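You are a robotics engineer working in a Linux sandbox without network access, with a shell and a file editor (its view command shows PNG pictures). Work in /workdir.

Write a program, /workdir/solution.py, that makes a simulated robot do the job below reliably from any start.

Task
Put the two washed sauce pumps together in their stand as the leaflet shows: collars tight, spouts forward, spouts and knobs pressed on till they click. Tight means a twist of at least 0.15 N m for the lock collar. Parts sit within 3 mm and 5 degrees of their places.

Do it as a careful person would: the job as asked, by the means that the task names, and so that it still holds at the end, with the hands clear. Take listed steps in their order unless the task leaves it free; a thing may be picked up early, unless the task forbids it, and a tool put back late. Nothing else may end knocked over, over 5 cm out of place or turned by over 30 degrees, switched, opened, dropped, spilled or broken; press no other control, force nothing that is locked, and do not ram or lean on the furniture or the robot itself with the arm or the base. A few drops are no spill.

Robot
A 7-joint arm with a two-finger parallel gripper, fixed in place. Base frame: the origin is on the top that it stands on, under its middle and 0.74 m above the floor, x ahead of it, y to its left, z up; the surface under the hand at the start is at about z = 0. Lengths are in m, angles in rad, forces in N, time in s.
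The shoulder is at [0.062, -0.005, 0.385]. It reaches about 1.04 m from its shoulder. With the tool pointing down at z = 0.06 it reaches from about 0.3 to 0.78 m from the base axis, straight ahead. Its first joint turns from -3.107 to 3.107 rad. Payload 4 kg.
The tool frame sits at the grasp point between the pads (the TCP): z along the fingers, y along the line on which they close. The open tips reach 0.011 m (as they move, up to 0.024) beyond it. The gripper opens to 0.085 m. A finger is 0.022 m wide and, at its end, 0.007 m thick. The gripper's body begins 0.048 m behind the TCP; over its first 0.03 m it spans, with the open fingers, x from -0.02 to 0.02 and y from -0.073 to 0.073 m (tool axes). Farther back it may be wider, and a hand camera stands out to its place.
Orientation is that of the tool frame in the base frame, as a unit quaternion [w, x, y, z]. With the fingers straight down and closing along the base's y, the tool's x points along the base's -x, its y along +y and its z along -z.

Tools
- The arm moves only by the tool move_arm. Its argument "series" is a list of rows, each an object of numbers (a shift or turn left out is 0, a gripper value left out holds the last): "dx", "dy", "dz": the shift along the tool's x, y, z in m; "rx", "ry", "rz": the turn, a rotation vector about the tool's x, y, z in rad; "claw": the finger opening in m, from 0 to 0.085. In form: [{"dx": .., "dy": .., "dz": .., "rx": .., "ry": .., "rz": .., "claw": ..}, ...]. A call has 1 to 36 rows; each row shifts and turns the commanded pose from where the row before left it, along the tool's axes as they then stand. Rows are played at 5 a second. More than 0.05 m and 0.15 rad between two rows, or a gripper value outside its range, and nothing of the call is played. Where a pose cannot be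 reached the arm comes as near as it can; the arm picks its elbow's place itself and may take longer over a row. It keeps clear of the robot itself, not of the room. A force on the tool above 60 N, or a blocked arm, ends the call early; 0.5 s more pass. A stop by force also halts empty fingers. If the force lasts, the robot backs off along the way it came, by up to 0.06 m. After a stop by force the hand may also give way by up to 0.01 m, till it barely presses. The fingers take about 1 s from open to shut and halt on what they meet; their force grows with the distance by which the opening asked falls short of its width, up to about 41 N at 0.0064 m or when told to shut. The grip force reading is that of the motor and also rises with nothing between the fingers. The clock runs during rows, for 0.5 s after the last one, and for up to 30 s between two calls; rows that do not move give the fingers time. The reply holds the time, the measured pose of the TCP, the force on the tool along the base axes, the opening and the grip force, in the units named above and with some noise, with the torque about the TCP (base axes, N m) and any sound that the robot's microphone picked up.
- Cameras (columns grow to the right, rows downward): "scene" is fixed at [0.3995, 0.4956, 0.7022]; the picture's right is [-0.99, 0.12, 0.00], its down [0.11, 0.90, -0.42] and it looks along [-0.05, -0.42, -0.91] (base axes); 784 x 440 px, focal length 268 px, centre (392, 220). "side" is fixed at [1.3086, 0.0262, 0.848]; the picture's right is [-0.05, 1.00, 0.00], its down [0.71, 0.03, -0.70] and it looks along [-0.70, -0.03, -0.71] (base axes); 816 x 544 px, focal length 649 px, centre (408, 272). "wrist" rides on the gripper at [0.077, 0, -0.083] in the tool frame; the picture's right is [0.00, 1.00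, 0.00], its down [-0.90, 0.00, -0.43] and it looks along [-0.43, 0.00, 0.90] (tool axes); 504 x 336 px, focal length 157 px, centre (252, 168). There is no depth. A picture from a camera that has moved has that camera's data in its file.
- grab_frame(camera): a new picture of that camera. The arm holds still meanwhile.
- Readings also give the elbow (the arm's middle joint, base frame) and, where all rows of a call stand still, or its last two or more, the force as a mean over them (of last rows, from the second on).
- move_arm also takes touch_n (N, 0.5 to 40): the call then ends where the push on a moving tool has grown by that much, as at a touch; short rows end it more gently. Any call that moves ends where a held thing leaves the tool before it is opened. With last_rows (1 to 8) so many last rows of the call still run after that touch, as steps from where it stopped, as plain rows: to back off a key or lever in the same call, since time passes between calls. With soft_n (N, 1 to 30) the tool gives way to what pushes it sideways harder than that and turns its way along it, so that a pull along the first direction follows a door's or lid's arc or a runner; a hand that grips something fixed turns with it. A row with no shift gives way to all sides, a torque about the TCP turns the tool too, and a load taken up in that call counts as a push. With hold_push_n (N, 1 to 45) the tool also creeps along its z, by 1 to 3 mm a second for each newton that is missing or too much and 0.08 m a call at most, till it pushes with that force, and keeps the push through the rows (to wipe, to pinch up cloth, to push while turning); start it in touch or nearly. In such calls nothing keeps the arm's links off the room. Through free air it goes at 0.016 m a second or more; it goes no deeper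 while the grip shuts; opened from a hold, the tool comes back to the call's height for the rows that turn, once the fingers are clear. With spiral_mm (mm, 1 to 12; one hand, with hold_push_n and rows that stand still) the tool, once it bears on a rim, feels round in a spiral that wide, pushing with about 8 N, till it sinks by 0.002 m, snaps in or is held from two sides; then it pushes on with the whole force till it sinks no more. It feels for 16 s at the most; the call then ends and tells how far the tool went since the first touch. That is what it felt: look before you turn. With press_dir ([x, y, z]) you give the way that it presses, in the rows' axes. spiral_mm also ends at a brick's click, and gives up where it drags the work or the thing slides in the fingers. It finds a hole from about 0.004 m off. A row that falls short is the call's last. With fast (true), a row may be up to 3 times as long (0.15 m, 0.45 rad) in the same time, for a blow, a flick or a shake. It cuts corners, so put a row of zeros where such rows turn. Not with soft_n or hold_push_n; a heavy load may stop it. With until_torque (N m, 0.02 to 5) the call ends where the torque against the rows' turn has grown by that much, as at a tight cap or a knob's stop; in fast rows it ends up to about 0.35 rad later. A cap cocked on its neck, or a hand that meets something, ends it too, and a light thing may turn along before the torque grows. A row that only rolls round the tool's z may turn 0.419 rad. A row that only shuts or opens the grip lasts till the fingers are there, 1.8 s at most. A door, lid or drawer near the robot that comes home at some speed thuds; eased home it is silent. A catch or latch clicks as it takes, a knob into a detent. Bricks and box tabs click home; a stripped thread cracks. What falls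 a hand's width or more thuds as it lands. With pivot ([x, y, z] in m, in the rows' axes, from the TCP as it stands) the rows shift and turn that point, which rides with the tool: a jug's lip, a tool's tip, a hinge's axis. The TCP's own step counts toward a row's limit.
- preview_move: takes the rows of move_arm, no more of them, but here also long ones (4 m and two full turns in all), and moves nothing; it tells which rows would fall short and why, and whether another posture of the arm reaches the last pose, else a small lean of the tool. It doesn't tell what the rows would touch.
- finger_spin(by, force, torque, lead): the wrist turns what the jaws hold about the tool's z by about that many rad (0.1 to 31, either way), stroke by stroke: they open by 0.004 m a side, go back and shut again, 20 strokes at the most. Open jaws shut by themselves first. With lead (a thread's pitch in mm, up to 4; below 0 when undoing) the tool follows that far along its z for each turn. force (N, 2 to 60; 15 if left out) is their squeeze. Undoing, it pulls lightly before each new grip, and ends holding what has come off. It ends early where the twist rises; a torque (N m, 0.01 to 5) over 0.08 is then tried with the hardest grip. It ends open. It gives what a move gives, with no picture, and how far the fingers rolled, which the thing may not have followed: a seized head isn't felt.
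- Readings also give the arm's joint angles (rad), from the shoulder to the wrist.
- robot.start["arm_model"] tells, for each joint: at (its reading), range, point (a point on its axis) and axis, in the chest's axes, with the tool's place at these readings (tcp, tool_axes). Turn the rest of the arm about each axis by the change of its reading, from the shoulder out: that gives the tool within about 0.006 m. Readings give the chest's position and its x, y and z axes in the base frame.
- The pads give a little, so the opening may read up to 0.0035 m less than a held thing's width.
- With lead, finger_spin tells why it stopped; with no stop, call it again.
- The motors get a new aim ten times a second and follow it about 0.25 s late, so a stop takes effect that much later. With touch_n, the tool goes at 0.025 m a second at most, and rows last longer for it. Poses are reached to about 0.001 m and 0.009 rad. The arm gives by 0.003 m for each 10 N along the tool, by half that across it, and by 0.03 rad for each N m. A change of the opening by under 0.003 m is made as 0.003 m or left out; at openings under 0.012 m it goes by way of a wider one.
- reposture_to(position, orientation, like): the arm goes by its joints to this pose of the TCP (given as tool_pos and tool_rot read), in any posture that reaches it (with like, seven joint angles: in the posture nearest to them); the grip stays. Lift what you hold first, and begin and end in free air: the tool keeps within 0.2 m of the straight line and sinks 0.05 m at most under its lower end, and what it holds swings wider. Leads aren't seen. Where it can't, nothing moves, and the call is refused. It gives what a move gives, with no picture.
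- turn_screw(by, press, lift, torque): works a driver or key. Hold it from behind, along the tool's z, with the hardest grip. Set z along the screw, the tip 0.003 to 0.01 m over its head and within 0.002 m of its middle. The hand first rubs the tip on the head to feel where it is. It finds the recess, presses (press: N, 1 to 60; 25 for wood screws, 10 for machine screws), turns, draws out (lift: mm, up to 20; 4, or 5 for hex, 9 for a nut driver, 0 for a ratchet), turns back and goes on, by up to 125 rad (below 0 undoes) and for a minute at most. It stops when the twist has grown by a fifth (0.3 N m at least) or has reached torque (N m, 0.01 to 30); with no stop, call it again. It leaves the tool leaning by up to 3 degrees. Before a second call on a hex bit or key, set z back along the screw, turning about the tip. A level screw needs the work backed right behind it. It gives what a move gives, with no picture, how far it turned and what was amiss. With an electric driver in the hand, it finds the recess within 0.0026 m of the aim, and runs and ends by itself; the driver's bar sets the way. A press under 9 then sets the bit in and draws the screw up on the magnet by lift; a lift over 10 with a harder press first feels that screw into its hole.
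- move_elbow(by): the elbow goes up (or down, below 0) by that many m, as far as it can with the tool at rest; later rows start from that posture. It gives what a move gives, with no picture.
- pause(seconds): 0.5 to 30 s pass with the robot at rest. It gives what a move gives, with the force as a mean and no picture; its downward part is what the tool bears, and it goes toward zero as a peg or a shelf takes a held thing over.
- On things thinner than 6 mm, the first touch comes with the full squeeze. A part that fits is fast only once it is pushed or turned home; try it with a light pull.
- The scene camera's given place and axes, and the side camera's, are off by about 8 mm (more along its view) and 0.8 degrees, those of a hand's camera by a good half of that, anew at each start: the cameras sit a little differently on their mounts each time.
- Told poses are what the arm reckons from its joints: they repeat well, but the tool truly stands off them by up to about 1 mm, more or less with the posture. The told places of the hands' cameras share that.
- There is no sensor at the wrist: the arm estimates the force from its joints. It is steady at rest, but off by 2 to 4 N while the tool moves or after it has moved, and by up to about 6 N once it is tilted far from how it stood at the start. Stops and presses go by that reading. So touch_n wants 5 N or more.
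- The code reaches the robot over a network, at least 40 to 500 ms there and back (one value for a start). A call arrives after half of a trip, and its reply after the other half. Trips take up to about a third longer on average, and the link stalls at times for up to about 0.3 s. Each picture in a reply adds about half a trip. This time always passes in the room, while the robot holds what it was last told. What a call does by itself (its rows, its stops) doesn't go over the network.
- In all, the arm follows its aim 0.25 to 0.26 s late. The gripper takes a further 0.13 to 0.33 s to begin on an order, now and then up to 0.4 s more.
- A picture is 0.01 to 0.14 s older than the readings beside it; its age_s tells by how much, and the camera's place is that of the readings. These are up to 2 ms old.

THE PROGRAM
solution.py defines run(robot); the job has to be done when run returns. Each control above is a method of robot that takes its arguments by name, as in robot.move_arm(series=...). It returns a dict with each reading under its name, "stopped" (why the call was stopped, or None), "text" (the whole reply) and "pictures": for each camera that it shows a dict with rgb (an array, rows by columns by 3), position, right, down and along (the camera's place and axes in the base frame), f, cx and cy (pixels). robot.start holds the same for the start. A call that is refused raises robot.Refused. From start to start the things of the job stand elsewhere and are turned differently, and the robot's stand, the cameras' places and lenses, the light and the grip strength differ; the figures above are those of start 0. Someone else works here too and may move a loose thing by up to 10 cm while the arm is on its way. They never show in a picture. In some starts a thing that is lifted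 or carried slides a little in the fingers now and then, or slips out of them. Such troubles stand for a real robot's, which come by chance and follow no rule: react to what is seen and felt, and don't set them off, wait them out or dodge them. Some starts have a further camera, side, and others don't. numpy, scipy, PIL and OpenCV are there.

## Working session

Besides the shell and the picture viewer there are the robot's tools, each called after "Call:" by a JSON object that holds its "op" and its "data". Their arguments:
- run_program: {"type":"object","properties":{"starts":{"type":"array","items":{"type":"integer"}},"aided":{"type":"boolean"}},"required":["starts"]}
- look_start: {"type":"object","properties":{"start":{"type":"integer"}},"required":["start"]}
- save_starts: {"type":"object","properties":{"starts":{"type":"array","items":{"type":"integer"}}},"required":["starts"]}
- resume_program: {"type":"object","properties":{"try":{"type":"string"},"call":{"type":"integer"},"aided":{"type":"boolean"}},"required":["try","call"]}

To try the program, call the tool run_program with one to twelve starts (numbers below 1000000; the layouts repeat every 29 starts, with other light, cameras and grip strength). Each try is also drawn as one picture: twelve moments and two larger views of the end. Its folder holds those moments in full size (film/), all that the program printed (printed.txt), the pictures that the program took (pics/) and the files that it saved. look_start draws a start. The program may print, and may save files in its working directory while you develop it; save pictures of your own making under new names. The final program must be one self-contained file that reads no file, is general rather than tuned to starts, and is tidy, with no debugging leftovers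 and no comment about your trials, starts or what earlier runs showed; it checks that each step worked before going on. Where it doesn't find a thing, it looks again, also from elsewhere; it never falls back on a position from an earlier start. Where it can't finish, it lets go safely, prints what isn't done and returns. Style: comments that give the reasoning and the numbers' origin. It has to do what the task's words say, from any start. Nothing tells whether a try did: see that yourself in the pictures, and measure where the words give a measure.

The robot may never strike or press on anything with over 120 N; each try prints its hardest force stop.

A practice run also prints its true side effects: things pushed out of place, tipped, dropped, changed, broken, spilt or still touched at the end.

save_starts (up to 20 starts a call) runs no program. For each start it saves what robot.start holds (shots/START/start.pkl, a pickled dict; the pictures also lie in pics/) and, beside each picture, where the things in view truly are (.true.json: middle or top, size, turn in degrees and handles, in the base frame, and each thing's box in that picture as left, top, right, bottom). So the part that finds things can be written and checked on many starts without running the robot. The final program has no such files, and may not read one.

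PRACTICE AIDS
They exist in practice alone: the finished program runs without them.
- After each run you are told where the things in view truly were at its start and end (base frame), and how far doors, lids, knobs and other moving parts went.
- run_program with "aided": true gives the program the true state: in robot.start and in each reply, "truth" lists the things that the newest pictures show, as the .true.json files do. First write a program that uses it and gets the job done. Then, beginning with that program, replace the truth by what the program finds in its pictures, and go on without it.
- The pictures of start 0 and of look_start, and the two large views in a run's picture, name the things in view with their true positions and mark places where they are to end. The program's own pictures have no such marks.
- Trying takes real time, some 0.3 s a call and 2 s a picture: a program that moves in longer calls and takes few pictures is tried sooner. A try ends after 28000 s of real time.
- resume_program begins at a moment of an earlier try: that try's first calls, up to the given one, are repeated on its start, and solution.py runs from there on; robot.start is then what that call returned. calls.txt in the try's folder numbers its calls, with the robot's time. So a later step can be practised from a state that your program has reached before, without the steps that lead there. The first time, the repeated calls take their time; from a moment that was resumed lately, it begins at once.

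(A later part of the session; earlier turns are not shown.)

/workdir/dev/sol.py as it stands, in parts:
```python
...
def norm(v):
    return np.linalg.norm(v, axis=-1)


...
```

```bash
cd /workdir && cat dev/t52.py; grep -n "FITTINGS = " -B6 -A14 solution.py; grep -n "class Pump" -A75 solution.py
```

```text
from dbg import *
import sys
rows=[];SE=[]
for d in sorted(sum([glob.glob('/workdir/runs/%s_*'%a) for a in sys.argv[1:]],[])):
    r=Run(d.split('/')[-1]); n=len(r.M)
    S=[t for t in r.things(n) if t.kind is STAND][0]
    yaw=round(yaw_of(S.T)/DEG/45)*45*DEG; p=rot(-yaw*EZ)@S.T[:3,3]*1000
    q=np.array([round((p[0]-35.2)/50)*50+35.2,round((p[1]-10)/50)*50+10,0]); T=flat(0,0,0,yaw)@pose(q/1000); SE.append((p-q)[:2])
    tr=r.M[-1]['truth']
    out=[]
    for name,x in (('sauce jar',0),('pump cover',0),('pump plunger',-18),('outlet valve',33),('sauce spout',57.2)):
        for t in tr or []:
            if t['name']==name and t['centre'][2]>0.05:
                p=apply(inv(T),t['centre'])*1000
                e=np.array([p[0]-x,p[1]-48*np.sign(p[1])]); out.append('%s(%.1f %.1f)'%(name.split()[1][:3],*e)); rows.append((name,e*(1,np.sign(p[1]))))
    print(d[-13:],np.round(SE[-1],1),*out)
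print(np.mean(SE,0),np.std(SE,0))
for n in ('sauce jar','pump cover','pump plunger','outlet valve','sauce spout'):
    e=np.array([e for k,e in rows if k==n]); print(n,np.round(e.mean(0),2),np.round(e.std(0),2),np.round(np.percentile(norm(e),[50,90,100]),1))
2576-# The job, in the leaflet's order.
2577-# ---------------------------------------------------------------------------
2578-
2579-# How each part sits, in mm in the frame of the cover: x, the height of its foot, from how far
2580-# above that it can touch what is there already, its play to each side, and from how far up it
2581-# finds its seat by itself.
2582:FITTINGS = {
2583-    JAR: (0, -18, 44, 2.5, 0),
2584-    COVER: (0, 0, 90, 1.5, 0),
2585-    # No finger fits into the bore: the ball is let go in its mouth, and runs down to its seat.
2586-    BALL: (NECK, 108, 2, 3.0, 0),
2587-    PLUNGER: (NECK, 28, 82, 0.8, 0),
2588-    COLLAR: (NECK, 101, 64, 1.2, 0),
2589-    RING: (NECK, 115, 50, 0.8, 2.5),
2590-    RED_KNOB: (NECK, 157, 8, 0.8, 0),
2591-    YELLOW_KNOB: (NECK, 157, 8, 0.8, 0),
2592-    VALVE: (NIPPLE, 94, 9, 1.0, 0),
2593-    SPOUT: (NIPPLE, 95, 21, 0.8, 0),
2594-}
2595-ON_THE_ROD = (COLLAR, RING, RED_KNOB, YELLOW_KNOB)
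2596-# The collar goes down by this much on its thread, whose pitch is 2.5 mm.
2600:class Pump:
2601-    """One bay of the stand, and the parts that are mounted in it."""
2602-
2603-    def __init__(self, room, stand, y, knob):
2604-        self.room, self.stand, self.knob = room, stand, knob
2605-        self.bay = flat(0, y, 8 * MM)
2606-        self.parts, self.offsets = {}, {}
2607-
2608-    def place(self, kind):
2609-        x, z, entry, play, slack = np.array(FITTINGS[kind]) * MM
2610-        if kind is JAR:
2611-            return Place(self.stand, self.bay, entry, play)
2612-        if kind is COVER:
2613-            jar = self.parts[JAR]
2614-            forward = np.pi * (jar.T[:3, 0] @ self.stand.T[:3, 0] < 0)
2615-            return Place(jar, flat(0, 0, -FITTINGS[JAR][1] * MM, forward), entry, play)
2616-        return Place(self.parts[COVER], flat(x, 0, z), entry, play, slack, 4 * MM * (kind is not BALL),
2617-                     self.parts[PLUNGER] if kind in ON_THE_ROD else None, kind is SPOUT)
2618-
2619-    def measure(self):
2620-        """Look at the pump after it was touched, which may have shifted it in its bay."""
2621-        room = self.room
2622-        views = [room.snap()]
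2623-        point = apply(self.stand.T @ self.bay, EZ * 0.12)
2624-        with contextlib.suppress(Trouble):
2625-            views.append(room.look_at(point, 0.19, self.stand.T[:3, :3] @ (EZ + 0.5 * EX), views,
2626-                                      self.parts.get(COVER)))
2627-        if COVER in self.parts:
2628-            fit(self.parts[COVER], views, room.others(), spread(3, 0.5, 0.2, 3), COARSE)
2629-        for kind, offset in self.offsets.items():
2630-            self.parts[kind].T = self.parts[COVER].T @ offset
2631-        if PLUNGER in self.parts:
2632-            fit(self.parts[PLUNGER], views, room.others(), spread(0.4, 0.3, 0.7, 1))
2633-        return views
2634-
2635-    def accept(self, thing, offset=None):
2636-        """Count a part as mounted; from now on it goes with the cover."""
2637-        offset = self.seat_of(thing) if offset is None else offset
2638-        thing.mounted, self.parts[thing.kind] = True, thing
2639-        if thing.kind is COVER:
2640-            self.offsets[JAR] = inv(offset)
2641-        elif thing.kind is not JAR:
2642-            self.offsets[thing.kind] = offset
2643-            thing.T = self.parts[COVER].T @ offset
2644-
2645-    def seat_of(self, thing):
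2646-        """Where a mounted thing sits in its host's frame; a spout may still point aside."""
2647-        place = self.place(thing.kind)
2648-        return place.offset @ turn(EZ, yaw_of(inv(place.T) @ thing.T) * (thing.kind is SPOUT))
2649-
2650-    def sits(self, thing):
2651-        """Whether a thing's pose is that of its place. Small parts show their lean poorly, but
2652-        can't lean much without standing high. A loose spout hangs by up to 8 degrees."""
2653-        kind = thing.kind
2654-        distance, angle = apart(thing, self.place(kind).host.T @ self.seat_of(thing))
2655-        allowed = 11 * DEG if kind is SPOUT else max(4 * DEG, 4 * MM / kind.radius)
2656-        return distance < 5 * MM and (angle if kind.turns else tilt_of(thing.T)) < allowed
2657-
2658-    def lost_within(self, kind, radius):
2659-        """Whether a part of that kind went missing so near over its place."""
2660-        room = self.room
2661-        return (kind in missing_parts(room) and kind in room.lost
2662-                and norm((room.lost[kind] - self.place(kind).T[:3, 3])[:2]) < radius)
2663-
2664-    def choose(self, kind):
2665-        """The loose part to take next: the nearest, or its twin after two tries in vain. One that
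2666-        went missing is looked for first, lest it be in the way."""
2667-        room, place = self.room, self.place(kind)
2668-        if kind in missing_parts(room):
2669-            try:
2670-                hunt(room, kind, [place.T])
2671-            except Trouble:
2672-                if not room.loose(kind) or self.lost_within(kind, 0.05):
2673-                    raise
2674-        return min(room.loose(kind), key=lambda t: t.failures // 2 + norm(t.middle - place.T[:3, 3])
2675-                   - 9 * (distance_between(t, place.host) < 5 * MM))
```

Call:
{"op": "look_start", "data": {"start": 1025}}

```text
t: 0.0
tool_pos: [0.4583, -0.1976, 0.3604]
tool_rot: [0.0, 0.0, 1.0, 0.0]
force: [0.0, 0.0, 0.0]
torque: [0.0, 0.0, 0.0]
gripper_width: 0.0851
gripper_force: 0.0
joint angles: [-0.045, 0.394, 0.606, 1.574, -0.232, 1.246, -2.452]
elbow: [0.225, -0.014, 0.772]
chest position: [0.0001, 0.0, 0.3849]
chest axes: [[1.0, 0.0004, 0.0], [-0.0004, 1.0, 0.0], [0.0, 0.0, 1.0]]
pictures: runs/044_start1025/pics/000_scene.png, runs/044_start1025/pics/000_wrist.png, runs/044_start1025/pics/000_side.png
```

```bash
cd /workdir && cat > /tmp/dev43.py <<'E'
import numpy as np
D={
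1018:dict(jar=[(515,31),(583,-37)],cov=[(515,32),(584,-37)],plu=[(571,-50),(502,18)],val=[(607,-14),(538,55)],spo=[(624,3)],kno=[(571,-50)]),
1019:dict(jar=[(478,-5),(546,-73)],cov=[(478,-4),(545,-74)],plu=[(533,-86),(465,-17)],val=[(501,19),(569,-50)],spo=[(586,-34)],kno=[(533,-86)]),
1020:dict(jar=[(549,-5),(617,-72)],cov=[(616,-72),(548,-4)],plu=[(603,-85),(535,-17)],val=[(571,19)],spo=[(657,-32)],kno=[(603,-85),(535,-17)]),
1021:dict(jar=[(515,31),(583,-37)],cov=[(514,30),(584,-37)],plu=[(570,-50),(501,18)],val=[(607,-13)],spo=[(624,4)],kno=[(570,-50),(501,18)]),
1022:dict(jar=[(515,31),(583,-37)],cov=[(515,32),(582,-36)],plu=[(570,-49),(503,19)],val=[(606,-13),(539,55)],spo=[(555,72)],kno=[(570,-49)]),
1023:dict(jar=[(526,-19),(459,-87)],cov=[(526,-19),(459,-87)],plu=[(446,-74),(513,-6)],val=[(483,-110),(550,-42)],spo=[(499,-127)],kno=[(446,-74)]),
1024:dict(jar=[(652,-38),(585,30)],cov=[(585,31),(652,-37)],plu=[(639,-50),(571,18)],val=[(609,54),(676,-14)],spo=[(626,71)],kno=[(639,-50)]),
1025:dict(jar=[(581,-38),(514,31)],cov=[(581,-38),(514,30)],plu=[(567,-51),(502,18)],val=[(538,53),(604,-15)],spo=[(621,2)],kno=[(567,-51)]),
1026:dict(jar=[(514,31),(582,-38)],cov=[(582,-38),(514,31)],plu=[(569,-51),(501,18)],val=[(605,-15),(537,55)],spo=[(622,3)],kno=[(569,-51)]),
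1027:dict(jar=[(551,-5),(618,-73)],cov=[(551,-4),(618,-73)],plu=[(604,-86),(538,-17)],val=[(575,19),(642,-50)],spo=[(658,-33)],kno=[(604,-86)]),
}
X=dict(jar=0,cov=0,plu=-18,val=33,spo=57.2,kno=-18)
for s,d in D.items():
    a=np.radians(-45 if s==1023 else 45); R=np.array([[np.cos(a),np.sin(a)],[-np.sin(a),np.cos(a)]])
    p=R@np.mean(d['jar'],0)
    q=np.array([round((p[0]-35.2)/50)*50+35.2,round((p[1]-10)/50)*50+10])
    if s==1023: q[1]=round((p[1]+10)/50)*50-10 if abs(p[1]-q[1])>5 else q[1]
    out=[];m=0
    for k,v in d.items():
        for t in v:
            e=R@t-q; e=e-(X[k],48*np.sign(e[1])); m=max(m,np.linalg.norm(e)); out.append('%s(%.1f %.1f)'%(k,*e))
    print(s,np.round(p,1),q,'max %.1f'%m,*out)
E
python3 /tmp/dev43.py
```

```text
1018 [ 386.1 -390.3] [ 385.2 -390. ] max 1.9 jar(0.9 -0.2) jar(0.9 -0.4) cov(1.6 0.5) cov(1.6 -1.1) plu(1.2 -1.1) plu(0.5 -0.2) val(1.1 -1.1) val(1.1 0.5) spo(1.0 -1.1) kno(1.2 -1.1)
1019 [ 334.5 -389.6] [ 335.2 -390. ] max 2.2 jar(-0.7 0.5) jar(-0.7 0.3) cov(-0.0 1.2) cov(-2.2 0.3) plu(-1.1 0.3) plu(-0.4 1.2) val(-0.5 1.2) val(-1.2 0.3) spo(-2.1 -0.4) kno(-1.1 0.3)
1020 [ 385.  -439.5] [ 385.2 -440. ] max 2.0 jar(-0.5 0.3) jar(0.2 0.8) cov(-0.5 1.5) cov(-0.5 1.7) plu(-0.9 1.5) plu(-0.9 1.7) val(-1.0 1.7) spo(-0.5 0.8) kno(-0.9 1.5) kno(-0.9 1.7)
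1021 [ 386.1 -390.3] [ 385.2 -390. ] max 1.9 jar(0.9 -0.2) jar(0.9 -0.4) cov(-0.5 -0.2) cov(1.6 -1.1) plu(0.5 -0.4) plu(-0.2 0.5) val(1.8 -0.4) spo(1.7 -0.4) kno(0.5 -0.4) kno(-0.2 0.5)
1022 [ 386.1 -390.3] [ 385.2 -390. ] max 1.9 jar(0.9 -0.2) jar(0.9 -0.4) cov(1.6 0.5) cov(0.9 1.0) plu(1.2 0.3) plu(1.9 -0.2) val(1.1 0.3) val(1.8 -0.2) spo(1.0 0.5) kno(1.2 0.3)
1023 [385.7 310.8] [385.2 310. ] max 2.1 jar(0.2 0.5) jar(0.9 1.0) cov(0.2 0.5) cov(0.9 1.0) plu(0.5 1.0) plu(-0.2 0.5) val(1.1 1.8) val(0.4 1.2) spo(0.2 1.0) kno(0.5 1.0)
1024 [ 434.5 -440.2] [ 435.2 -440. ] max 1.2 jar(-1.0 0.1) jar(-0.3 -0.4) cov(0.4 0.3) cov(-0.3 0.8) plu(-0.7 0.8) plu(-0.7 1.0) val(0.6 -0.4) val(-0.1 0.1) spo(0.5 -0.4) kno(-0.7 0.8)
1025 [ 384.7 -389.6] [ 385.2 -390. ] max 2.5 jar(-1.2 0.3) jar(0.2 0.5) cov(-1.2 0.3) cov(-0.5 -0.2) plu(-2.3 1.0) plu(0.5 -0.2) val(-0.3 -0.9) val(-1.7 0.3) spo(-1.9 0.3) kno(-2.3 1.0)
1026 [ 385. -390.] [ 385.2 -390. ] max 1.2 jar(0.2 0.5) jar(-0.5 -0.4) cov(-0.5 -0.4) cov(0.2 0.5) plu(-0.9 -0.4) plu(-0.2 0.5) val(-1.0 -0.4) val(0.4 1.2) spo(-0.5 0.3) kno(-0.9 -0.4)
1027 [ 385.7 -440.9] [ 385.2 -440. ] max 2.2 jar(0.9 -1.2) jar(0.2 -0.6) cov(1.6 -0.4) cov(0.2 -0.6) plu(-0.9 0.1) plu(1.2 -0.4) val(1.8 -1.2) val(0.4 -1.3) spo(-0.5 -0.6) kno(-0.9 0.1)
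```

View /workdir/runs/043_start1025/film.png

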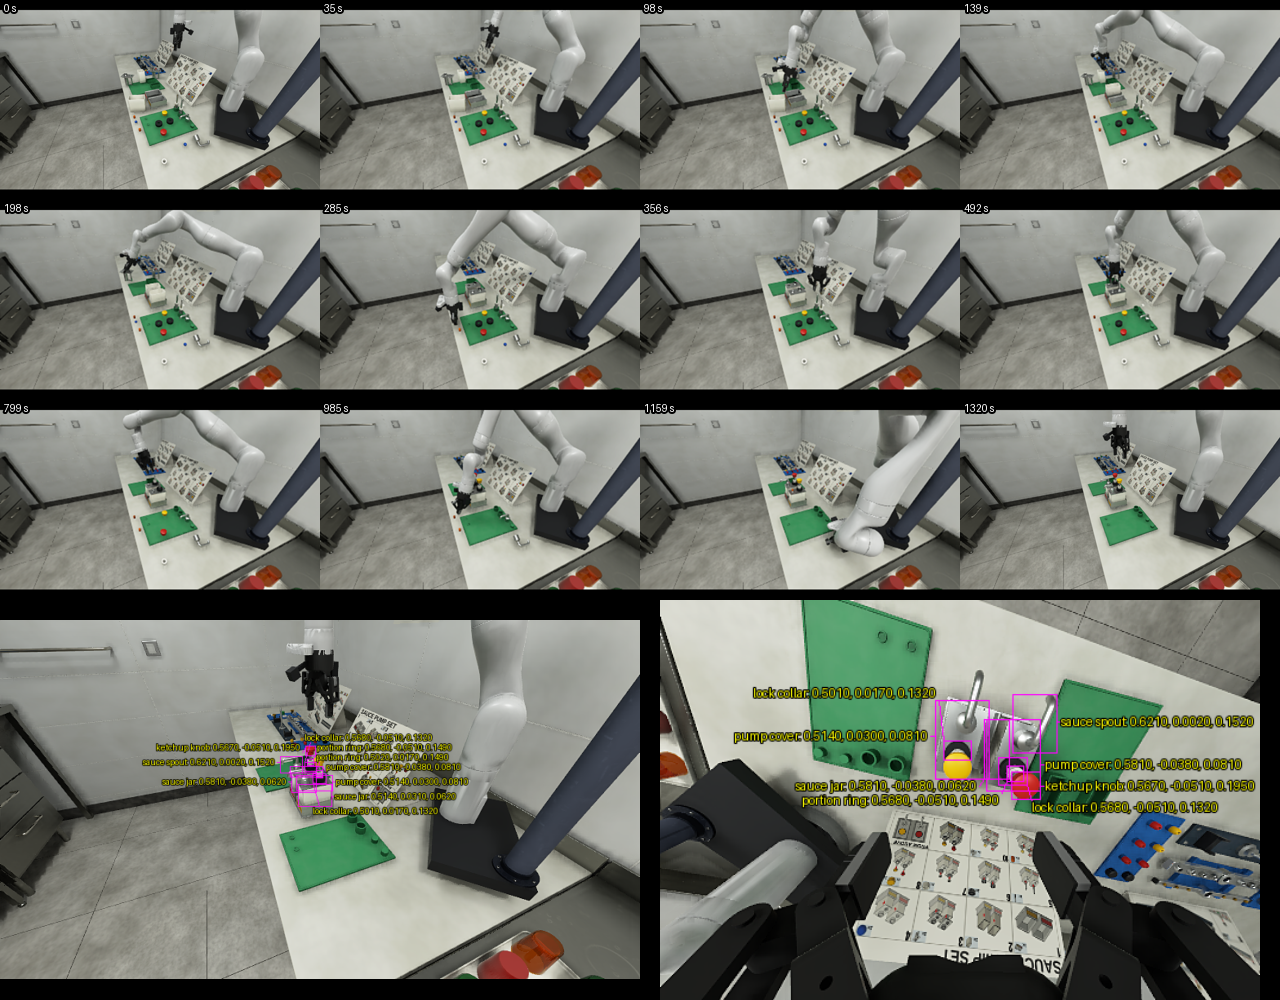

